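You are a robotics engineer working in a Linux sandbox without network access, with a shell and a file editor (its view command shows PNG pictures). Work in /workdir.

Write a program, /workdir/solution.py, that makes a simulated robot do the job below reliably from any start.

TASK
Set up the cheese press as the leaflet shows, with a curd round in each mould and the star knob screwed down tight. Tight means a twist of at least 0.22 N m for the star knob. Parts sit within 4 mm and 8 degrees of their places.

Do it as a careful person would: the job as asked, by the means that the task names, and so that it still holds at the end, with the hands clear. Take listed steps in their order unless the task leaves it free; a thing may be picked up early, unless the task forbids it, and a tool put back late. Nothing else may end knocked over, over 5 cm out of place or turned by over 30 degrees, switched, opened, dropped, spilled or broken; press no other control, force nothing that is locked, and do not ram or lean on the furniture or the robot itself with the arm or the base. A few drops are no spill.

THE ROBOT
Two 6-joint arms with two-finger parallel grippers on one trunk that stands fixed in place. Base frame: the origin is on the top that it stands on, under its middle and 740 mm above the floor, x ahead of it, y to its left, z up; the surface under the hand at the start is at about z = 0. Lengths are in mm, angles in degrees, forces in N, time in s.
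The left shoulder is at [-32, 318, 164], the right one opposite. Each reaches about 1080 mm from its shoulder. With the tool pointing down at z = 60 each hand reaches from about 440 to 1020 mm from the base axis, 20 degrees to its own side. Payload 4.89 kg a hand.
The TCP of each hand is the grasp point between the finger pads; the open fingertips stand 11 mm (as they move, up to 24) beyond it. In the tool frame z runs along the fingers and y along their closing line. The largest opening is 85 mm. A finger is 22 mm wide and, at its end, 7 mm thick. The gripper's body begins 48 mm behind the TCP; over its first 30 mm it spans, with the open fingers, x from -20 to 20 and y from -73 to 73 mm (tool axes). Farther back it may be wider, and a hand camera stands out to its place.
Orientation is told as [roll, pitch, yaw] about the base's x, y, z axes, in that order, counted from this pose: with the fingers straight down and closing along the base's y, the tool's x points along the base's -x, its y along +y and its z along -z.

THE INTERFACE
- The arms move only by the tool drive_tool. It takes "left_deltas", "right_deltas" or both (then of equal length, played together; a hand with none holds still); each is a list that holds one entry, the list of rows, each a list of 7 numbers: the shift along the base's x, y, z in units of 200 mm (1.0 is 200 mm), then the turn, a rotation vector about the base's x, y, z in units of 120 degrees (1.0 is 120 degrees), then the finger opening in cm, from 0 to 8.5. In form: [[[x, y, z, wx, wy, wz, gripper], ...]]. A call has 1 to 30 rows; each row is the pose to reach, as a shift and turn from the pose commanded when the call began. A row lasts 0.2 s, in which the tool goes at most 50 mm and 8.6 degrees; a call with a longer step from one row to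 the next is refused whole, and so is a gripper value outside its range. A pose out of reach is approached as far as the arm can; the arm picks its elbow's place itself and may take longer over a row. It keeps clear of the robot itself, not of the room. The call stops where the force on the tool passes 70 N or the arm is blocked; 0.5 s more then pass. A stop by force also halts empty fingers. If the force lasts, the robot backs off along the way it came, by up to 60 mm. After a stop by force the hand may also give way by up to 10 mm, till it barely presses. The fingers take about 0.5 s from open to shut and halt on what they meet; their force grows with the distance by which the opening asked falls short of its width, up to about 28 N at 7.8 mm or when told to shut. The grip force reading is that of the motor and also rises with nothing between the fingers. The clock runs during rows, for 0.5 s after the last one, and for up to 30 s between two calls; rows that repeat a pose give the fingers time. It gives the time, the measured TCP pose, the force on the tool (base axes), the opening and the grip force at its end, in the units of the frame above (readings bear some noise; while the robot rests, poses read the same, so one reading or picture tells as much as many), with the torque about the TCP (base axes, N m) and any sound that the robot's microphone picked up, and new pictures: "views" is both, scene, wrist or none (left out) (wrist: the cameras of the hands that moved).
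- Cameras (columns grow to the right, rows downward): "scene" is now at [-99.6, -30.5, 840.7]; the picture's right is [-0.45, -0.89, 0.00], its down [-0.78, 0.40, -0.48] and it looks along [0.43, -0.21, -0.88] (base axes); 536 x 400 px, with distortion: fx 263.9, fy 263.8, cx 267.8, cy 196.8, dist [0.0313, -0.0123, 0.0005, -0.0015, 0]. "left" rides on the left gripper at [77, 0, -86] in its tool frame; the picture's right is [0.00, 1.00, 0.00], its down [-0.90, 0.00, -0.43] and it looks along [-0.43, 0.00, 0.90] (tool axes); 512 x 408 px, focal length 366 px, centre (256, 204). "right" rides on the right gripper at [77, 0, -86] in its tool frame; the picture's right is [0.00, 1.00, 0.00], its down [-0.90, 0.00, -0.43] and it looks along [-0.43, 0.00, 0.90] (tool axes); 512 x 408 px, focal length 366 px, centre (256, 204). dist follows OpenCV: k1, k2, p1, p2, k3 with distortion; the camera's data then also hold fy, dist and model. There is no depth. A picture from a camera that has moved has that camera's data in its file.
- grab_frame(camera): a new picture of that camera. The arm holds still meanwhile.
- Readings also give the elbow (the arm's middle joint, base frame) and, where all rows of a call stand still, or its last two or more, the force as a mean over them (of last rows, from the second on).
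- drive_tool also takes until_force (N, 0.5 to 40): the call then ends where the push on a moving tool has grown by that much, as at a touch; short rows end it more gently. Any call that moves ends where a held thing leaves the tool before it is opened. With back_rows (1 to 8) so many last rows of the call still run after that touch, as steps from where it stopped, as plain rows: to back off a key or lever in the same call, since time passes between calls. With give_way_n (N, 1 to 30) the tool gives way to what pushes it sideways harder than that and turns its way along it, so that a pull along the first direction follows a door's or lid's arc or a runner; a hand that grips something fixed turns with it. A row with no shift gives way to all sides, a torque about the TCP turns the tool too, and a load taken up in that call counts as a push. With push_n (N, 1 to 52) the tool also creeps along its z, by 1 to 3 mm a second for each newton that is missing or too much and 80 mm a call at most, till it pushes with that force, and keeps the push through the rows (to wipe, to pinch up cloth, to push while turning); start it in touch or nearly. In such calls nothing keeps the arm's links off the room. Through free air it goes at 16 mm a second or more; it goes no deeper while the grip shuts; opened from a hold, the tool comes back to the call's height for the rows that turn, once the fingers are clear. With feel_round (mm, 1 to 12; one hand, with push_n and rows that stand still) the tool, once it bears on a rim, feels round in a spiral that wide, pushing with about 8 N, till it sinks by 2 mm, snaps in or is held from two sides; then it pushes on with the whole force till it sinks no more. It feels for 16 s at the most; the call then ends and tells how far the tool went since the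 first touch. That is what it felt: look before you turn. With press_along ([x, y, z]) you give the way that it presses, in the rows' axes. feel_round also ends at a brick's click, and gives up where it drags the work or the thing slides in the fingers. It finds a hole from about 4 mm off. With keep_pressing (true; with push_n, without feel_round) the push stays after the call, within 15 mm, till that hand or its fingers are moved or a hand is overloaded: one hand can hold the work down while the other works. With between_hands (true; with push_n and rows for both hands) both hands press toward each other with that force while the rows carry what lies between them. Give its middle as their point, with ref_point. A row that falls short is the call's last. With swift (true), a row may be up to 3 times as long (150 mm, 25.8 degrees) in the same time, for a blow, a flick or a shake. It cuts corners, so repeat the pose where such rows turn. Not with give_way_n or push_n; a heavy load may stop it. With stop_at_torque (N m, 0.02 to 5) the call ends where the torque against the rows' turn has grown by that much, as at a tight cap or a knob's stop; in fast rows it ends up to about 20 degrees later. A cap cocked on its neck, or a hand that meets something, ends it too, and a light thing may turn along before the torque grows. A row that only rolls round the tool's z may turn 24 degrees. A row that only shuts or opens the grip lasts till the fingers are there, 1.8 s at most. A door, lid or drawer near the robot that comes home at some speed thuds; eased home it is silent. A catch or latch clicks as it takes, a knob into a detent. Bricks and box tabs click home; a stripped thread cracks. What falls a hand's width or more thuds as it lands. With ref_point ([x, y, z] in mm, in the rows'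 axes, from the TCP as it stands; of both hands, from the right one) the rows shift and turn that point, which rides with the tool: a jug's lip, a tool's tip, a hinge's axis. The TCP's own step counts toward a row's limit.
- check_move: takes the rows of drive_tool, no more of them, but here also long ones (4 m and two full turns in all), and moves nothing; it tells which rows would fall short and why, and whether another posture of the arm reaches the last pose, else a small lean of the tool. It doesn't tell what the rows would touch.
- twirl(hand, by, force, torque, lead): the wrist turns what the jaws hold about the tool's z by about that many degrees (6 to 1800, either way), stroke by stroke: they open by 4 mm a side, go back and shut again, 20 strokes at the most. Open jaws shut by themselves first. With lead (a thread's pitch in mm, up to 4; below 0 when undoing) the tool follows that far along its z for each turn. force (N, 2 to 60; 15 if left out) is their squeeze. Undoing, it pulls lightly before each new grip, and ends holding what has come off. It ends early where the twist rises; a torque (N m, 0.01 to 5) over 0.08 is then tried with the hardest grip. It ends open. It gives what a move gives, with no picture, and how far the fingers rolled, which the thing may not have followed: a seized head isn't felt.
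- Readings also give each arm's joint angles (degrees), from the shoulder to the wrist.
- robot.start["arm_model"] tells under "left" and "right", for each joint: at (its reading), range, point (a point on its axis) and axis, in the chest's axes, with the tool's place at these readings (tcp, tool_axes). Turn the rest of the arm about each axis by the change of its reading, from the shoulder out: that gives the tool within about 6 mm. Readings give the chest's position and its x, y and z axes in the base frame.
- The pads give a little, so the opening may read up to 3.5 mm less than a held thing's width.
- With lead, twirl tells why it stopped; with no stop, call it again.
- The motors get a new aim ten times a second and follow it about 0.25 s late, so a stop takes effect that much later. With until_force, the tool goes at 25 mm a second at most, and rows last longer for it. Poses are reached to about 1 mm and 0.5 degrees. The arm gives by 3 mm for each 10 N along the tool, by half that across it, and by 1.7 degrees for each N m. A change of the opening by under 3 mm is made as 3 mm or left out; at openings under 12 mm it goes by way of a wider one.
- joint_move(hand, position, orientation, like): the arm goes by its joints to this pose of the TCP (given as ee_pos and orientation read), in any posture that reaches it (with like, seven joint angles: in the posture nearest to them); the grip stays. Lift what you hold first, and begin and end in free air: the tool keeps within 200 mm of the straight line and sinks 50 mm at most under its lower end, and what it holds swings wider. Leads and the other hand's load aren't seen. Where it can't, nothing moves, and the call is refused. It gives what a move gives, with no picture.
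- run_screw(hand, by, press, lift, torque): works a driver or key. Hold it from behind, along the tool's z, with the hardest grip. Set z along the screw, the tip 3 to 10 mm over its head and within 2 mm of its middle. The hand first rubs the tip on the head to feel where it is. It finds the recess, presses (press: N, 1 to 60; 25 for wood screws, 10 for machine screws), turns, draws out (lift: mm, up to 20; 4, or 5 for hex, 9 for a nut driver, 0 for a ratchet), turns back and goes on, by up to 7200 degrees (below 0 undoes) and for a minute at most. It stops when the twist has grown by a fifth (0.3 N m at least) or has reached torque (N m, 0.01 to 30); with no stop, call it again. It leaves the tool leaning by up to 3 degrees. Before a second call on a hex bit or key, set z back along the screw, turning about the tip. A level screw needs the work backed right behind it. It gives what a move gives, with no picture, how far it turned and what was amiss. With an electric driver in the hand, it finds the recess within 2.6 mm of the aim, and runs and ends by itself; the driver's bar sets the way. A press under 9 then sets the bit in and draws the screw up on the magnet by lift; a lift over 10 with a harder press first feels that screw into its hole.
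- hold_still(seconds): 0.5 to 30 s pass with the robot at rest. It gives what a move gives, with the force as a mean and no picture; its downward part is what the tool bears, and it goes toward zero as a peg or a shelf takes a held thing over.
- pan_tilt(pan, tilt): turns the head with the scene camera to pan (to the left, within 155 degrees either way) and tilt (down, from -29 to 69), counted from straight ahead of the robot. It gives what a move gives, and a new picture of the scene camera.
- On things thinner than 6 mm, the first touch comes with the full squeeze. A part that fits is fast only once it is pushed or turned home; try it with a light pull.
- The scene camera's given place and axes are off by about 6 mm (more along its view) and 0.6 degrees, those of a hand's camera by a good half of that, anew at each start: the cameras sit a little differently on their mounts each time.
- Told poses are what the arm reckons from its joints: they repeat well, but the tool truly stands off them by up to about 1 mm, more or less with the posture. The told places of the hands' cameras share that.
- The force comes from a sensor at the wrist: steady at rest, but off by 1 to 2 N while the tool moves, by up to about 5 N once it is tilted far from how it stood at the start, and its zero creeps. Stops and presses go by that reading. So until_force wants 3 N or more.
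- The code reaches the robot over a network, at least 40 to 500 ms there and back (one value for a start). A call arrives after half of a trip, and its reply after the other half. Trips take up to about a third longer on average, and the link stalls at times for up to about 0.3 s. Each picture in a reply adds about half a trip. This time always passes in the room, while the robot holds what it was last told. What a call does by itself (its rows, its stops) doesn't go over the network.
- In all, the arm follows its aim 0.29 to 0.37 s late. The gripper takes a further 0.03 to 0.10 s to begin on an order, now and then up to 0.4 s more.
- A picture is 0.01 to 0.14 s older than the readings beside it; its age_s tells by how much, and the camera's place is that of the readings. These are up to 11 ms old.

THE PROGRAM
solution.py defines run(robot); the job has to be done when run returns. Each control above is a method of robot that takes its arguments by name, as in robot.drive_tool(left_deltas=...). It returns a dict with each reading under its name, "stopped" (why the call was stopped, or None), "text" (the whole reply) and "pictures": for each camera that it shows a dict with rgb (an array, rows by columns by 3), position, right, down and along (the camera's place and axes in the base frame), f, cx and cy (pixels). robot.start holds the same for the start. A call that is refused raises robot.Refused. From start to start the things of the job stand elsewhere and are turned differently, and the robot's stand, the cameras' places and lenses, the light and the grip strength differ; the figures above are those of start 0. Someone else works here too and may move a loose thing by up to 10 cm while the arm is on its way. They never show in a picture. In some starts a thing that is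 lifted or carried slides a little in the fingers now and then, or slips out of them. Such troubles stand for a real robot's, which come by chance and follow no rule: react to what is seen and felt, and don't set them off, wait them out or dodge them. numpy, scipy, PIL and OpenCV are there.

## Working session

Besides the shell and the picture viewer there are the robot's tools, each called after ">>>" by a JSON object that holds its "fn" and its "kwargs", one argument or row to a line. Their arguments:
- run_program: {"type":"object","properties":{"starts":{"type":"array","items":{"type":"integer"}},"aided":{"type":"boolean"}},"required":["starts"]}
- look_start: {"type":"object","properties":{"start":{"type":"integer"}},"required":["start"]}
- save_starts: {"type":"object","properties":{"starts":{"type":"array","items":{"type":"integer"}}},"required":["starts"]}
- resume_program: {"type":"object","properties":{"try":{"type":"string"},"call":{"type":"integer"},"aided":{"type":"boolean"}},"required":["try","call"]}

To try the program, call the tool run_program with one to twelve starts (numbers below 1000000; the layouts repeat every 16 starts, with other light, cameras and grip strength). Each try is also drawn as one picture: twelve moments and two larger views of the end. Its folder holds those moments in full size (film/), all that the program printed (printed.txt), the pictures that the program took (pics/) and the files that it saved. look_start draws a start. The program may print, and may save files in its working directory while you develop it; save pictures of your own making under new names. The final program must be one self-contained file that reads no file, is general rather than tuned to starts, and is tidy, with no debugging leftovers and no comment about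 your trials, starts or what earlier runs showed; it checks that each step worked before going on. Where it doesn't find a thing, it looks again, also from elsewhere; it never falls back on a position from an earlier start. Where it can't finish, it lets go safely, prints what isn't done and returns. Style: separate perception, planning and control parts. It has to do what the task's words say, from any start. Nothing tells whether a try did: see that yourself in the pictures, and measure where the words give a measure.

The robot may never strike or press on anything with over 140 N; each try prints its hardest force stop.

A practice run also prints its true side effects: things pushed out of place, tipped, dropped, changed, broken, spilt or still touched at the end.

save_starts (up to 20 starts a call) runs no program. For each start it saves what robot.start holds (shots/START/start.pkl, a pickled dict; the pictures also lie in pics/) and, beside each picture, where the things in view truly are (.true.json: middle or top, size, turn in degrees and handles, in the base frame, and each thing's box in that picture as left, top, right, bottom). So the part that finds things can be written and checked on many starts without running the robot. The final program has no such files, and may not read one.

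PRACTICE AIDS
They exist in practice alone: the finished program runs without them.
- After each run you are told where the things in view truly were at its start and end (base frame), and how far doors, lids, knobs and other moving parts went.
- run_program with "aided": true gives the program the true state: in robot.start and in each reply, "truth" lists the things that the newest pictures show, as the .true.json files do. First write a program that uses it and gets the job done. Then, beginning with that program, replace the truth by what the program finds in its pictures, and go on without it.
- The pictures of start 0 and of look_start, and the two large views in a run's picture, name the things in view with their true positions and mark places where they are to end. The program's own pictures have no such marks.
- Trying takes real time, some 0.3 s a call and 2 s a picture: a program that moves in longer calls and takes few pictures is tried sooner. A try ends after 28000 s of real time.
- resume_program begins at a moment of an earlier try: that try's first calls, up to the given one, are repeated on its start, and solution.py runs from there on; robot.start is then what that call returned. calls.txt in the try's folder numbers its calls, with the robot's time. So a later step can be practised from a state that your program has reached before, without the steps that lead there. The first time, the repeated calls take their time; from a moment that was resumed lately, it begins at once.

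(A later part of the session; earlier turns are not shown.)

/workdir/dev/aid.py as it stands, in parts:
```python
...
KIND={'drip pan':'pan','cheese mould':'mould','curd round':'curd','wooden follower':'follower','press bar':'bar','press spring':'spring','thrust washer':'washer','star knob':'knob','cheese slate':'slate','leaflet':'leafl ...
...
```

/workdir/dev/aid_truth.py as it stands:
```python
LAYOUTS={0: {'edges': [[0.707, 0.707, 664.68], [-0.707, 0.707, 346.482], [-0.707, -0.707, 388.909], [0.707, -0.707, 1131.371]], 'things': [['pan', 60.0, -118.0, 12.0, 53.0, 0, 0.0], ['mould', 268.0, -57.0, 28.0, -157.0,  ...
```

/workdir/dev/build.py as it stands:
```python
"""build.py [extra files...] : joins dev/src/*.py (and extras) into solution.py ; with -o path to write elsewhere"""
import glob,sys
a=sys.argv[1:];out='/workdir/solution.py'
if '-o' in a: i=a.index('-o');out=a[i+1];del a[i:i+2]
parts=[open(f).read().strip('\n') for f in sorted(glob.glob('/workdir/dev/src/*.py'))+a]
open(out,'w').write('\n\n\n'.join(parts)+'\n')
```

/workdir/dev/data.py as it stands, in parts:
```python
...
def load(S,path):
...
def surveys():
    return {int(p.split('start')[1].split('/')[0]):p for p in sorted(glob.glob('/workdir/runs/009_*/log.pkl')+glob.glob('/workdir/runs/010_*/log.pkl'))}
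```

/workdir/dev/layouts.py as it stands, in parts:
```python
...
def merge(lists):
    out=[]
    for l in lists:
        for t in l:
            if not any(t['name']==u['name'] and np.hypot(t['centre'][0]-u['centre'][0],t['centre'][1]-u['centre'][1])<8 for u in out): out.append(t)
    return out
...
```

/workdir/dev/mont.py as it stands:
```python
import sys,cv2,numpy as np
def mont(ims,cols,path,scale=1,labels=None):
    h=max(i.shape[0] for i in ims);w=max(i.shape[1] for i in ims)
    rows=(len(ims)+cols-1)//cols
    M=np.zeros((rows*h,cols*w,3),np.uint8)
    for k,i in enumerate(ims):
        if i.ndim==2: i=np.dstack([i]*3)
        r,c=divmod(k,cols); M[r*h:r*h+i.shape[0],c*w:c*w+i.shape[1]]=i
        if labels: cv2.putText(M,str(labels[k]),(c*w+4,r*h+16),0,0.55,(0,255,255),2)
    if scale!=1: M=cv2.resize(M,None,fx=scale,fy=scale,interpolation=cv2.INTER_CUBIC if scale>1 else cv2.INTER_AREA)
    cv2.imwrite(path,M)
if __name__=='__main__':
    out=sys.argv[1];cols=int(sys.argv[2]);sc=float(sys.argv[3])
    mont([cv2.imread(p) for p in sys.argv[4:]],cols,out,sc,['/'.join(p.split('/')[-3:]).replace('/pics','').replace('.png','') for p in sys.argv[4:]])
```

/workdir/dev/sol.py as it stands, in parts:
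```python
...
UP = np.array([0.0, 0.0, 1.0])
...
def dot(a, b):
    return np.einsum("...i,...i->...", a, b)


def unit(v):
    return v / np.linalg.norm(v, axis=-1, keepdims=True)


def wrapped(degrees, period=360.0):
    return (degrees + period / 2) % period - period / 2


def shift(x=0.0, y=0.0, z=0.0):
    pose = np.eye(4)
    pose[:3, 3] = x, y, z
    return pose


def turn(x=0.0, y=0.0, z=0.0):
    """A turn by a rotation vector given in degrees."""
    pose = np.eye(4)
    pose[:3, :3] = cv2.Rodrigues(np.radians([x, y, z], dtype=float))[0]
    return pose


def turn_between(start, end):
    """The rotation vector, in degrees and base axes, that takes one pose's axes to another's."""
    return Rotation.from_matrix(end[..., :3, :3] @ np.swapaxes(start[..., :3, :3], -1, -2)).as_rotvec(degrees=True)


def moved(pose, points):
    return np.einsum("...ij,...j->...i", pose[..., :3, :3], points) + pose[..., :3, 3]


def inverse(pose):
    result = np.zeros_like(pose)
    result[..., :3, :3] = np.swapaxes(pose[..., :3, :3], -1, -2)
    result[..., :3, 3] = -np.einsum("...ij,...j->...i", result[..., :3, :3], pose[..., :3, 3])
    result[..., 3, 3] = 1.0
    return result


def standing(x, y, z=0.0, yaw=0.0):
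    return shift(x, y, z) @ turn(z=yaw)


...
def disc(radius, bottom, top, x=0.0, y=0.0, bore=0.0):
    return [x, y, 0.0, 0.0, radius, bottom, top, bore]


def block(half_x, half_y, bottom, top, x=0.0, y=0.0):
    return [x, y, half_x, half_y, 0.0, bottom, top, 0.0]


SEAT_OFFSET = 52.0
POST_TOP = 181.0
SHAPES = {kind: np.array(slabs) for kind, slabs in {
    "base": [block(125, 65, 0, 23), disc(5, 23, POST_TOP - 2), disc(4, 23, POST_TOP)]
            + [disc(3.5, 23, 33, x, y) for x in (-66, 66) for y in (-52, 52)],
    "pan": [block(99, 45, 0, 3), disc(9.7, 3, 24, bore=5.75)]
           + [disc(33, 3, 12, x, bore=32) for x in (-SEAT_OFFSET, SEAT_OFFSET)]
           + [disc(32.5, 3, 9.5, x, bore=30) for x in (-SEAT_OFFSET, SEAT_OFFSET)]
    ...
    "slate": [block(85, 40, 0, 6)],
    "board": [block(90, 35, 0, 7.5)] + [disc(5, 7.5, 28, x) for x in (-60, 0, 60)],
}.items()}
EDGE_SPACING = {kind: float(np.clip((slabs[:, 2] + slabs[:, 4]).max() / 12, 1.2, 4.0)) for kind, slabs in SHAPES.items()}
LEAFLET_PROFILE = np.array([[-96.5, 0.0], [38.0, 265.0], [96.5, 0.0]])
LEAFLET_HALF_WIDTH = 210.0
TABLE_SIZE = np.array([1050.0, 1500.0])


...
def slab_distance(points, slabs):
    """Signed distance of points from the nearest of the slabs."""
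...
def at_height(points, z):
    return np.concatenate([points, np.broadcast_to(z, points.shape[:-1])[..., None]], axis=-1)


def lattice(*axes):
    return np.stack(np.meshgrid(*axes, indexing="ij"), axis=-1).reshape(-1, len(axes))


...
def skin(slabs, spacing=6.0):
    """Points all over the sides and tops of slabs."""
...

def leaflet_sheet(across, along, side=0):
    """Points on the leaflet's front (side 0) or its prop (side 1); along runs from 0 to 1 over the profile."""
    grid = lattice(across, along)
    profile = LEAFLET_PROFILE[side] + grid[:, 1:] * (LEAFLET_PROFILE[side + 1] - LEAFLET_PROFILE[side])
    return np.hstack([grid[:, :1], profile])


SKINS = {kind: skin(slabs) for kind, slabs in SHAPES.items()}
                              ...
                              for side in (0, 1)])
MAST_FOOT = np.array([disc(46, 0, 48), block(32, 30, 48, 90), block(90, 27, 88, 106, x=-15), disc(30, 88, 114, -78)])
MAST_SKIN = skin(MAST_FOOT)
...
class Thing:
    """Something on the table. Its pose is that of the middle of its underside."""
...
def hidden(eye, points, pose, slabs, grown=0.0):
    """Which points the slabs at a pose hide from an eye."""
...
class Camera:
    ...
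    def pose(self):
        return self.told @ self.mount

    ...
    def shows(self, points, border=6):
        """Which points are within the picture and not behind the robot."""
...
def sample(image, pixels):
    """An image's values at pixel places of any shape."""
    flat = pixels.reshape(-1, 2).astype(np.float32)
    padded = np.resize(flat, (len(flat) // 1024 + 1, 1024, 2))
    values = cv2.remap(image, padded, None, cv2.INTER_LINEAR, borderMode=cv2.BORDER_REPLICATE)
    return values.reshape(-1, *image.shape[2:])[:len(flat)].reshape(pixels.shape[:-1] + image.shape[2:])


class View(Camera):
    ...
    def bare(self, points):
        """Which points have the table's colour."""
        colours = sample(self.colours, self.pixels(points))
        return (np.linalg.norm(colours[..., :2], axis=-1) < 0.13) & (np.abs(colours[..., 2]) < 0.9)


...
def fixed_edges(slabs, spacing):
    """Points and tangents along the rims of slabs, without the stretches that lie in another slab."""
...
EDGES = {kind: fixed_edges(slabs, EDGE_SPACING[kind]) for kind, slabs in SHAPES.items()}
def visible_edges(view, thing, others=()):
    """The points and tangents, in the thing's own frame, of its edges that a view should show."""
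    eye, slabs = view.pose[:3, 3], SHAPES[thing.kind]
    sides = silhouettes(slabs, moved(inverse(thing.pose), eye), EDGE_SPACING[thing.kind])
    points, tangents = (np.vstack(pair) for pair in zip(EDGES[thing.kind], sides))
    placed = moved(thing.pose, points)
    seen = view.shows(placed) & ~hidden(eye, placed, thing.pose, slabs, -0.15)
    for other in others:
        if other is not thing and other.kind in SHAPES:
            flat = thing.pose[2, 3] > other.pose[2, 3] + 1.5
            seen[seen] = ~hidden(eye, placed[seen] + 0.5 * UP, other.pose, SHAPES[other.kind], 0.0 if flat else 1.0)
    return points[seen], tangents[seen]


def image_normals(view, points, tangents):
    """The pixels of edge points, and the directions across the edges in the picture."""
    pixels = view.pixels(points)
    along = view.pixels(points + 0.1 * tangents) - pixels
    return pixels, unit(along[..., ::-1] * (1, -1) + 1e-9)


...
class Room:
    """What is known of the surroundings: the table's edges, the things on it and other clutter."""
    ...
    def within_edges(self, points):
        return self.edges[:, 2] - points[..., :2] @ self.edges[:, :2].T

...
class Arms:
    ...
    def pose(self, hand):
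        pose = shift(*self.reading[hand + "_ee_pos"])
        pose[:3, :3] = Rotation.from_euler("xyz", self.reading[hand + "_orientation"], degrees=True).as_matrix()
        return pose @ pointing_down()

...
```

View /workdir/view/a.png

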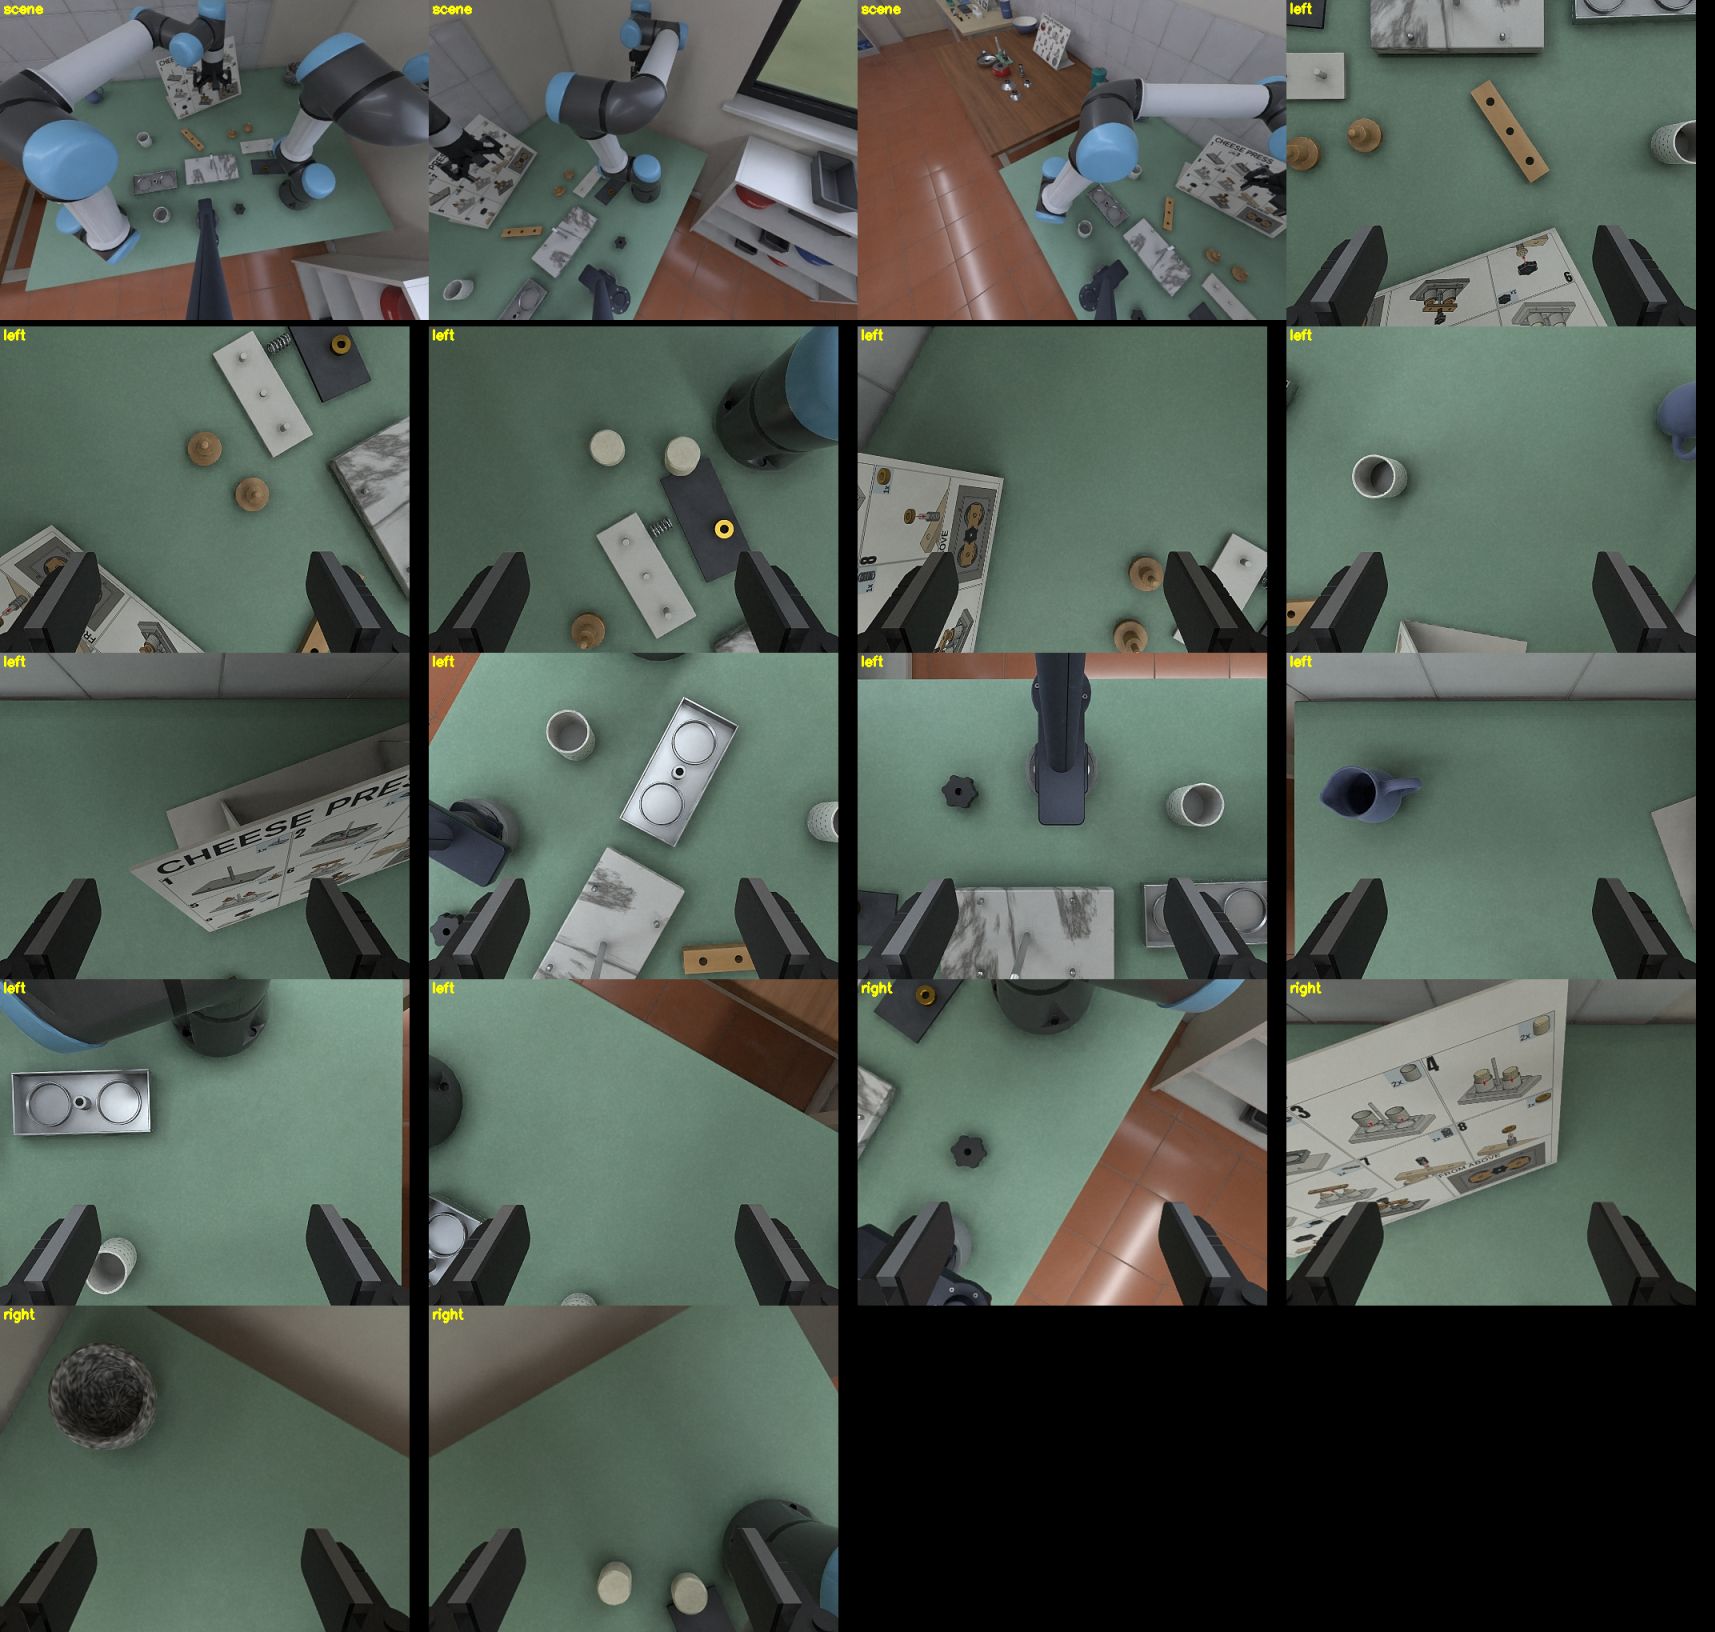

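```bash
cd /workdir/dev && python3 - <<'E'
import re
p='src/05_shapes.py';s=open(p).read()
s=s.replace('''SEAT_OFFSET = 52.0
POST_TOP = 181.0
''','''def leaflet_slabs(count=10):
    """A stepped block round the leaflet and its prop."""
    levels = np.linspace(0, LEAFLET_RIDGE[2], count + 1)
    fronts, backs = (np.linspace(y, LEAFLET_RIDGE[1], count + 1) for y in (LEAFLET_FOOT[1], -LEAFLET_FOOT[1]))
    return [block(LEAFLET_FOOT[0], (back - front) / 2, bottom, top, y=(back + front) / 2)
            for front, back, bottom, top in zip(fronts, backs, levels, levels[1:])]


LEAFLET_FOOT, LEAFLET_RIDGE = np.array([210.0, -96.5, 0.0]), np.array([210.0, 38.0, 265.0])
SEAT_OFFSET = 52.0
POST_TOP = 181.0
''')
s=s.replace('''    "board": [block(90, 35, 0, 7.5)] + [disc(5, 7.5, 28, x) for x in (-60, 0, 60)],
''','''    "board": [block(90, 35, 0, 7.5)] + [disc(5, 7.5, 28, x) for x in (-60, 0, 60)],
    "leaflet": leaflet_slabs(),
''')
s=s.replace('''LEAFLET_PROFILE = np.array([[-96.5, 0.0], [38.0, 265.0], [96.5, 0.0]])
LEAFLET_HALF_WIDTH = 210.0
TABLE_SIZE = np.array([1050.0, 1500.0])
''','')
a=s.index('def leaflet_sheet');b=s.index('MAST_FOOT =')
s=s[:a]+'''SKINS = {kind: skin(slabs, 12.0 if kind == "leaflet" else 6.0) for kind, slabs in SHAPES.items()}
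'''+s[b:]
open(p,'w').write(s)
p='src/12_fit.py';s=open(p).read()
s=s.replace("for kind, slabs in SHAPES.items()}\n\n\ndef visible_edges","for kind, slabs in SHAPES.items() if kind != \"leaflet\"}\n\n\ndef visible_edges")
s=s.replace("if other is not thing and other.kind in SHAPES:","if other is not thing:")
open(p,'w').write(s)
E
cat > src/14_search.py <<'E'
# =============================================================================
# PERCEPTION: searching pictures for the things
# =============================================================================

WOOD, PALE = ((0.41, -0.2, -0.1), (0.17, 0.2, 0.8)), ((0.2, 0.11, 0.25), (0.11, 0.11, 0.8))
COLOURS = {  # the usual log colour, counted from the table's, and how far it may be off
    "leaflet": PALE, "base": PALE, "board": PALE, "mould": ((0.18, 0.09, 0.1), (0.11, 0.11, 0.9)),
    "pan": ((0.18, 0.14, 0.0), (0.11, 0.12, 1.5)), "spring": ((0.15, 0.12, -0.2), (0.12, 0.12, 1.5)),
    "slate": ((0.16, 0.18, -0.7), (0.11, 0.13, 0.55)), "knob": ((0.18, 0.15, -0.9), (0.11, 0.13, 0.55)),
    "curd": ((0.22, 0.02, 0.45), (0.11, 0.1, 0.55)), "washer": ((0.4, -0.7, 0.0), (0.25, 0.45, 1.5)),
    "bar": WOOD, "follower": WOOD}
SEARCH_STEPS = {"leaflet": (12.0, 3.0), "base": (6.0, 3.0), "pan": (5.0, 3.0), "board": (5.0, 3.0),
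                "slate": (5.0, 3.0), "bar": (4.0, 3.0), "knob": (2.5, 15.0), "spring": (2.5, 15.0),
                "washer": (2.5, 360.0)}
SYMMETRY = {"leaflet": 360.0, "knob": 60.0, **dict.fromkeys(("base", "pan", "board", "slate", "bar"), 180.0)}
SUPPORTS = ("slate", "board")


def thinned(points, count):
    return points[np.linspace(0, len(points) - 1, min(count, len(points))).astype(int)]


def sketch(kind):
    """Edge points and tangents that show from most places above a thing, and points within its body."""
    if kind == "leaflet":
        corners = np.array([LEAFLET_FOOT, LEAFLET_RIDGE, LEAFLET_RIDGE * (-1, 1, 1), LEAFLET_FOOT * (-1, 1, 1)])
        sides = np.roll(corners, -1, axis=0) - corners
        points = np.vstack([corners + share * sides for share in np.linspace(0.04, 0.96, 14)])
        middle = corners.mean(axis=0)
        body = np.vstack([middle + share * (points[::3] - middle) for share in (0.4, 0.92)])
        return points, np.tile(unit(sides), (14, 1)), body
    if kind == "spring":
        points, tangents = map(np.vstack, zip(*(fixed_edges(np.array([disc(8.7, z, z + 5)]), 6.0) for z in (2, 12, 22))))
        return points, tangents, points * (0.85, 0.85, 1)
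    points, tangents = EDGES[kind]
    shown = (points[:, 2] > 2) & ~hidden(1e4 * UP, points + 0.2 * UP, np.eye(4), SHAPES[kind], -0.3)
    body = SKINS[kind] * (0.85, 0.85, 1)
    return thinned(points[shown], 72), thinned(tangents[shown], 72), thinned(body[body[:, 2] < 60], 41)


SKETCHES = {kind: sketch(kind) for kind in SHAPES}


def resting_poses(kind):
    """The ways in which a thing may rest with its middle over the origin."""
    step = SEARCH_STEPS.get(kind, (3.0, 360.0))[1]
    poses = [turn(z=yaw) for yaw in np.arange(0.0, SYMMETRY.get(kind, 1.0), step)]
    if kind == "spring":
        radius, length = SHAPES[kind][0, [4, 6]]
        poses += [standing(0, 0, radius, yaw) @ turn(y=90) @ shift(z=-length / 2) for yaw in np.arange(0, 180, step)]
    return np.array(poses)


def clear_sight(view, known):
    """An image that is one where neither the robot nor a known thing is in the way of the table."""
    columns, rows = (np.arange(2.0, size, 4) for size in view.lens.size)
    rays = at_height((lattice(rows, columns)[:, ::-1] - view.lens.centre) / view.lens.focal, 1.0) @ view.pose[:3, :3].T
    eye = view.pose[:3, 3]
    ground = eye - rays * eye[2] / np.minimum(rays[:, 2:], -0.1)
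    clear = view.shows(ground, 3)
    for thing in known:
        if thing.kind not in SUPPORTS:
            clear[clear] = ~hidden(eye, ground[clear], thing.pose, SHAPES[thing.kind], 3.0)
    return cv2.resize(clear.reshape(len(rows), -1).astype(np.float32), tuple(view.lens.size))


def evidence(view, kind, spacing, known):
    """An image of the edges' doubled directions, the likeness to a kind's colour, and the clear sight."""
    blur = 0.45 * spacing * view.lens.focal / view.pose[2, 3]
    rgb = cv2.GaussianBlur(view.rgb, (0, 0), blur)
    level = (rgb.mean(axis=-1, keepdims=True) + 25) / blur
    across, down = (cv2.Sobel(rgb, -1, *order, scale=0.125) / level for order in ((1, 0), (0, 1)))
    directions = np.dstack([dot(across, across) - dot(down, down), 2 * dot(across, down)])
    directions /= (dot(across, across) + dot(down, down) + 0.04 ** 2)[..., None]
    off = (view.colours - np.float32(COLOURS[kind][0])) / np.float32(COLOURS[kind][1])
    likeness = 1 / (1 + dot(off, off) ** 3)
    return np.dstack([directions, likeness, np.ones_like(likeness)]) * clear_sight(view, known)[..., None]


def ratings(view, image, kind, spots, rests):
    """Per spot and resting pose, how well the picture fits the thing and how much of it is in sight."""
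    points, tangents, body = SKETCHES[kind]
    scores, sights = np.zeros((2, len(spots), len(rests)), np.float32)
    core = thinned(body, 9) * (*np.full(2, 0.8 * body[:, 1].max() / body[:, 0].max()), 1)
    values = sample(image, view.pixels(spots[:, None] + core)).mean(axis=1)
    hopeful = np.flatnonzero((values[:, 3] > 0.4) & (values[:, 2] > 0.25 * values[:, 3]))
    sights[:] = values[:, 3:]
    for index, rest in enumerate(rests):
        values = sample(image, view.pixels(spots[hopeful, None] + moved(rest, body))).sum(axis=1)
        colour = values[:, 2] / (values[:, 3] + 1)
        rows, colour = hopeful[colour > 0.35], colour[colour > 0.35]
        pixels, normals = image_normals(view, spots[rows, None] + moved(rest, points), tangents @ rest[:3, :3].T)
        values, (across, down) = sample(image, pixels), np.moveaxis(normals, -1, 0)
        agreement = values[..., 0] * (across ** 2 - down ** 2) + 2 * values[..., 1] * across * down
        scores[rows, index] = colour * agreement.sum(axis=1) / (values[..., 3].sum(axis=1) + 0.1 * len(points))
        sights[rows, index] = values[..., 3].mean(axis=1)
    return scores, sights


def resting_spots(cells, kind, known):
    """The cells, raised onto what they lie over, where the known things leave room for a thing's middle."""
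    spots, free = at_height(cells, 0.0), np.ones(len(cells), bool)
    for thing in known:
        local, slabs = moved(inverse(thing.pose), at_height(cells, 0.0)), SHAPES[thing.kind]
        if thing.kind in SUPPORTS and kind not in SUPPORTS:
            spots[slab_distance(local + UP, slabs[:1]) < 0, 2] = slabs[0, 6]
            slabs = slabs[1:]
        if len(slabs):
            free &= slab_distance(at_height(local[:, :2], slabs[0, 5] + 1), slabs) > 0.6 * SKINS[kind][:, 1].max()
    return spots[free]


def search(kind, views, region, known, count=1):
    """The likeliest places of a kind of thing, best first, as pairs of a score and a thing.

    The region gives, for a spacing, the cells to try.
    """
    spacing = SEARCH_STEPS.get(kind, (3.0,))[0]
    spots, rests = resting_spots(region(spacing), kind, known), resting_poses(kind)
    rated = [ratings(view, evidence(view, kind, spacing, known), kind, spots, rests) for view in views]
    scores, sights = np.moveaxis(np.array(rated), 1, 0)
    promise, found = (scores * np.sqrt(sights)).max(axis=0), []
    while promise.size and promise.max() > 0.05 and len(found) < count + 6:
        spot, rest = np.unravel_index(promise.argmax(), promise.shape)
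        distances = np.linalg.norm(spots - spots[spot], axis=1)
        alike = np.linalg.norm(turn_between(rests, rests[rest]), axis=1)
        alike = np.abs(wrapped(alike, SYMMETRY.get(kind, 180.0))) < 3 + SEARCH_STEPS.get(kind, (0, 0))[1]
        weights = sights[:, spot, rest] ** 2
        agreed = weights @ scores[:, distances < 8 + spacing][..., alike].max(axis=(1, 2)) / (weights.sum() + 0.1)
        found.append((agreed, Thing(kind, shift(*spots[spot]) @ rests[rest])))
        promise[distances < min(40, 1.5 * SKINS[kind][:, 1].max())] = 0
    return sorted(found, key=lambda pair: -pair[0])
E
cat > t7.py <<'E'
import sol as S,data,numpy as np,sys,time,pickle
from scipy import ndimage
np.set_printoptions(precision=2,suppress=True,linewidth=200)
exec(open('aid_truth.py').read())
def busy_region(views,room):
    steps=np.arange(-1300.,1301,10);cells=S.at_height(S.lattice(steps,steps),0.)
    on=room.within_edges(cells).min(axis=1)>10;cells=cells[on]
    shown=np.zeros(len(cells),bool);bare=shown.copy()
    for v in views:
        s=v.shows(cells);b=np.zeros(len(steps)**2,bool);b[np.flatnonzero(on)]=s&v.bare(cells)
        b=ndimage.binary_erosion(b.reshape(len(steps),-1),np.ones((3,3))).ravel()[on]
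        shown|=s;bare|=b
    busy=cells[shown&~bare,:2];tree=S.cKDTree(busy)
    def region(sp):
        c=S.lattice(*[np.arange(lo,hi,sp) for lo,hi in zip(busy.min(0),busy.max(0))])
        return c[tree.query(c,distance_upper_bound=8)[0]<8]
    return region
for s in map(int,sys.argv[1:]):
    V=data.load(S,data.surveys()[s]);W=[v for v in V if v.cam!='scene']
    room=S.Room(np.array(LAYOUTS[s]['edges']));T=data.merge([v.truth for v in V])
    reg=busy_region(W,room);known=[];out=[];t00=time.time()
    for kind,n in (('leaflet',1),('base',1),('pan',1),('board',1),('slate',1),('bar',1),('mould',2),('follower',2),('curd',2),('knob',1),('washer',1),('spring',1)):
        t0=time.time();F=S.search(kind,V if kind=='leaflet' else W,reg,known,n)
        tr=[t for t in T if data.KIND.get(t['name'])==kind]
        def err(th): return min([np.hypot(*(th.middle[:2]-t['centre'][:2])) for t in tr],default=999)
        out.append(f"{kind[:4]} "+','.join(f"{sc:.2f}"+('' if err(th)<12 else f'!{err(th):.0f}') for sc,th in F[:n])+'|'+','.join(f"{sc:.2f}"+('*' if err(th)<12 else '') for sc,th in F[n:n+1]))
        known+=[th for sc,th in F[:n] if sc>.2]
    print(s,f'{time.time()-t00:.0f}s',' '.join(out),flush=True)
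E
python3 build.py -o sol.py && (python3 t7.py 0 2 4 5 6 8 10 & python3 t7.py 11 13 14 15 3 7 9 12; wait)
```

```text
0 69s leaf 0.38|0.29 base 0.62|0.33 pan 0.53|0.24 boar 0.53|0.31 slat 0.50|0.26 bar 0.67|0.36 moul 0.64,0.61|0.23 foll 0.47,0.43| curd 0.55,0.54|0.08 knob 0.48|0.16 wash 0.65| spri 0.29!537|0.26
11 81s leaf 0.56!15|0.35 base 0.59|0.29 pan 0.45|0.18 boar 0.60|0.36 slat 0.70|0.38 bar 0.58|0.31 moul 0.60,0.59|0.17 foll 0.48,0.46| curd 0.61,0.44|0.15 knob 0.48|0.18 wash 0.58| spri 0.35!689|0.31
13 73s leaf 0.57|0.34 base 0.60|0.34 pan 0.51|0.19 boar 0.50|0.29 slat 0.42|0.22 bar 0.66|0.33 moul 0.66,0.59|0.22 foll 0.46,0.45| curd 0.53,0.34|0.13 knob 0.43|0.10 wash 0.70| spri 0.23!226|0.22*
2 94s leaf 0.51|0.30 base 0.56|0.31 pan 0.46|0.20 boar 0.63|0.32 slat 0.64|0.40 bar 0.61|0.27 moul 0.65,0.62|0.17 foll 0.50,0.47| curd 0.49,0.45|0.10 knob 0.37|0.14 wash 0.65| spri 0.27|0.26
14 78s leaf 0.34!27|0.29 base 0.50|0.31 pan 0.56|0.17 boar 0.65|0.33 slat 0.53|0.27 bar 0.67|0.32 moul 0.62,0.55|0.28 foll 0.48,0.44| curd 0.62,0.48|0.07 knob 0.45|0.17 wash 0.62| spri 0.32!594|0.30
4 74s leaf 0.59!16|0.32 base 0.55|0.34 pan 0.48|0.17 boar 0.48|0.33 slat 0.45|0.17 bar 0.69|0.37 moul 0.58,0.54|0.21 foll 0.49,0.38| curd 0.58,0.47|0.11 knob 0.20|0.12 wash 0.53| spri 0.31!171|0.30
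5 76s leaf 0.52|0.29 base 0.56|0.33 pan 0.56|0.25 boar 0.58|0.29 slat 0.69|0.33 bar 0.67|0.29 moul 0.62,0.55|0.19 foll 0.49,0.43| curd 0.55,0.49|0.08 knob 0.52|0.18 wash 0.60| spri 0.27!95|0.26*
15 89s leaf 0.57|0.48 base 0.62|0.33 pan 0.46|0.20 boar 0.63|0.33 slat 0.66|0.36 bar 0.63|0.29 moul 0.57,0.52|0.14 foll 0.47,0.45| curd 0.51,0.47|0.10 knob 0.44|0.08 wash 0.72| spri 0.29|0.28
3 59s leaf 0.46!20|0.30 base 0.53|0.31 pan 0.54|0.26 boar 0.51|0.29 slat 0.61|0.33 bar 0.66|0.31 moul 0.63,0.56|0.14 foll 0.52,0.49| curd 0.54,0.44|0.09 knob 0.41|0.11 wash 0.57| spri 0.31!682|0.29
6 73s leaf 0.42!22|0.25 base 0.61|0.37 pan 0.46|0.23 boar 0.59|0.31 slat 0.54|0.23 bar 0.68|0.27 moul 0.68,0.63|0.17 foll 0.49,0.49| curd 0.51,0.44|0.12 knob 0.47|0.08 wash 0.68| spri 0.30!367|0.28
7 54s leaf 0.52!12|0.43 base 0.54|0.31 pan 0.49|0.21 boar 0.64|0.30 slat 0.70|0.35 bar 0.65|0.29 moul 0.61,0.59|0.21 foll 0.50,0.45| curd 0.56,0.52|0.16 knob 0.48|0.09 wash 0.71| spri 0.27!247|0.26
8 76s leaf 0.61!12|0.30 base 0.58|0.36 pan 0.51|0.21 boar 0.57|0.30 slat 0.52|0.22 bar 0.59|0.29 moul 0.60,0.59|0.22 foll 0.50,0.42|0.04 curd 0.60,0.52|0.16 knob 0.45|0.18 wash 0.71| spri 0.31!654|0.27
9 49s leaf 0.47!19|0.31 base 0.53|0.30 pan 0.52|0.23 boar 0.45|0.23 slat 0.57|0.26 bar 0.68|0.34 moul 0.62,0.55|0.26 foll 0.45,0.36| curd 0.50,0.37|0.10 knob 0.44|0.08 wash 0.63| spri 0.43!562|0.33
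12 46s leaf 0.55|0.30 base 0.63|0.32 pan 0.46|0.32 boar 0.63|0.31 slat 0.42|0.26 bar 0.65|0.31 moul 0.63,0.52|0.26 foll 0.50,0.45| curd 0.55,0.48|0.13 knob 0.45|0.09 wash 0.74| spri 0.25!327|0.23
10 67s leaf 0.48|0.31 base 0.56|0.39 pan 0.60|0.18 boar 0.63|0.37 slat 0.50|0.27 bar 0.63|0.28 moul 0.59,0.55|0.22 foll 0.51,0.47| curd 0.50,0.50|0.11 knob 0.44|0.17 wash 0.48| spri 0.30!961|0.30
```

```bash
cd /workdir/dev && export OMP_NUM_THREADS=1 OPENBLAS_NUM_THREADS=1 && python3 -m cProfile -s tottime t7.py 0 | head -25
python3 - <<'E'
import sol as S,data,numpy as np,cv2
from mont import mont
ims=[]
for s,p in sorted(data.surveys().items()):
    V=data.load(S,p);T=data.merge([v.truth for v in V])
    for t in T:
        if t['name']=='press spring':
            c=np.array(t['centre'],float)[None];n=0
            for v in V:
                if v.cam!='scene' and v.shows(c,25)[0] and n<4:
                    x,y=v.pixels(c)[0].astype(int);n+=1
                    ims.append(cv2.resize(v.raw[y-24:y+24,x-24:x+24,::-1],None,fx=3,fy=3,interpolation=cv2.INTER_CUBIC))
mont(ims,10,'../view/a.png')
E
```

```text
0 67s leaf 0.38|0.29 base 0.62|0.33 pan 0.53|0.24 boar 0.53|0.31 slat 0.50|0.26 bar 0.67|0.36 moul 0.64,0.61|0.23 foll 0.47,0.43| curd 0.55,0.54|0.08 knob 0.48|0.16 wash 0.65| spri 0.29!537|0.26
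         2136034 function calls (2119473 primitive calls) in 68.232 seconds

   Ordered by: internal time

   ncalls  tottime  percall  cumtime  percall filename:lineno(function)
    75123   11.915    0.000   11.915    0.000 {built-in method numpy._core._multiarray_umath.c_einsum}
    18623   10.531    0.001   22.924    0.001 sol.py:317(pixels)
    12358    7.464    0.001    7.464    0.001 {remap}
    34751    6.865    0.000    6.865    0.000 {method 'reduce' of 'numpy.ufunc' objects}
      159    5.380    0.034   45.120    0.284 sol.py:604(ratings)
     2340    2.856    0.001    2.856    0.001 sol.py:257(round_span)
    33645    2.748    0.000   10.205    0.000 sol.py:55(moved)
      172    2.624    0.015    4.546    0.026 sol.py:742(segment_gaps)
     3510    1.723    0.000    1.724    0.000 sol.py:250(span)
     6093    1.592    0.000   16.624    0.003 sol.py:449(image_normals)
      159    1.491    0.009   18.548    0.117 sol.py:591(evidence)
     1170    1.164    0.001    6.804    0.006 sol.py:266(hidden)
      350    1.121    0.003    1.308    0.004 sol.py:165(slab_distance)
       12    0.857    0.071    0.886    0.074 t7.py:14(region)
      477    0.785    0.002    1.074    0.002 sol.py:596(<genexpr>)
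      318    0.690    0.002    0.700    0.002 _shape_base_impl.py:676(dstack)
     6685    0.653    0.000    3.096    0.000 _linalg.py:2623(norm)
     3463    0.523    0.000    0.523    0.000 {built-in method numpy.array}
     6094    0.515    0.000    2.425    0.000 sol.py:29(unit)
```

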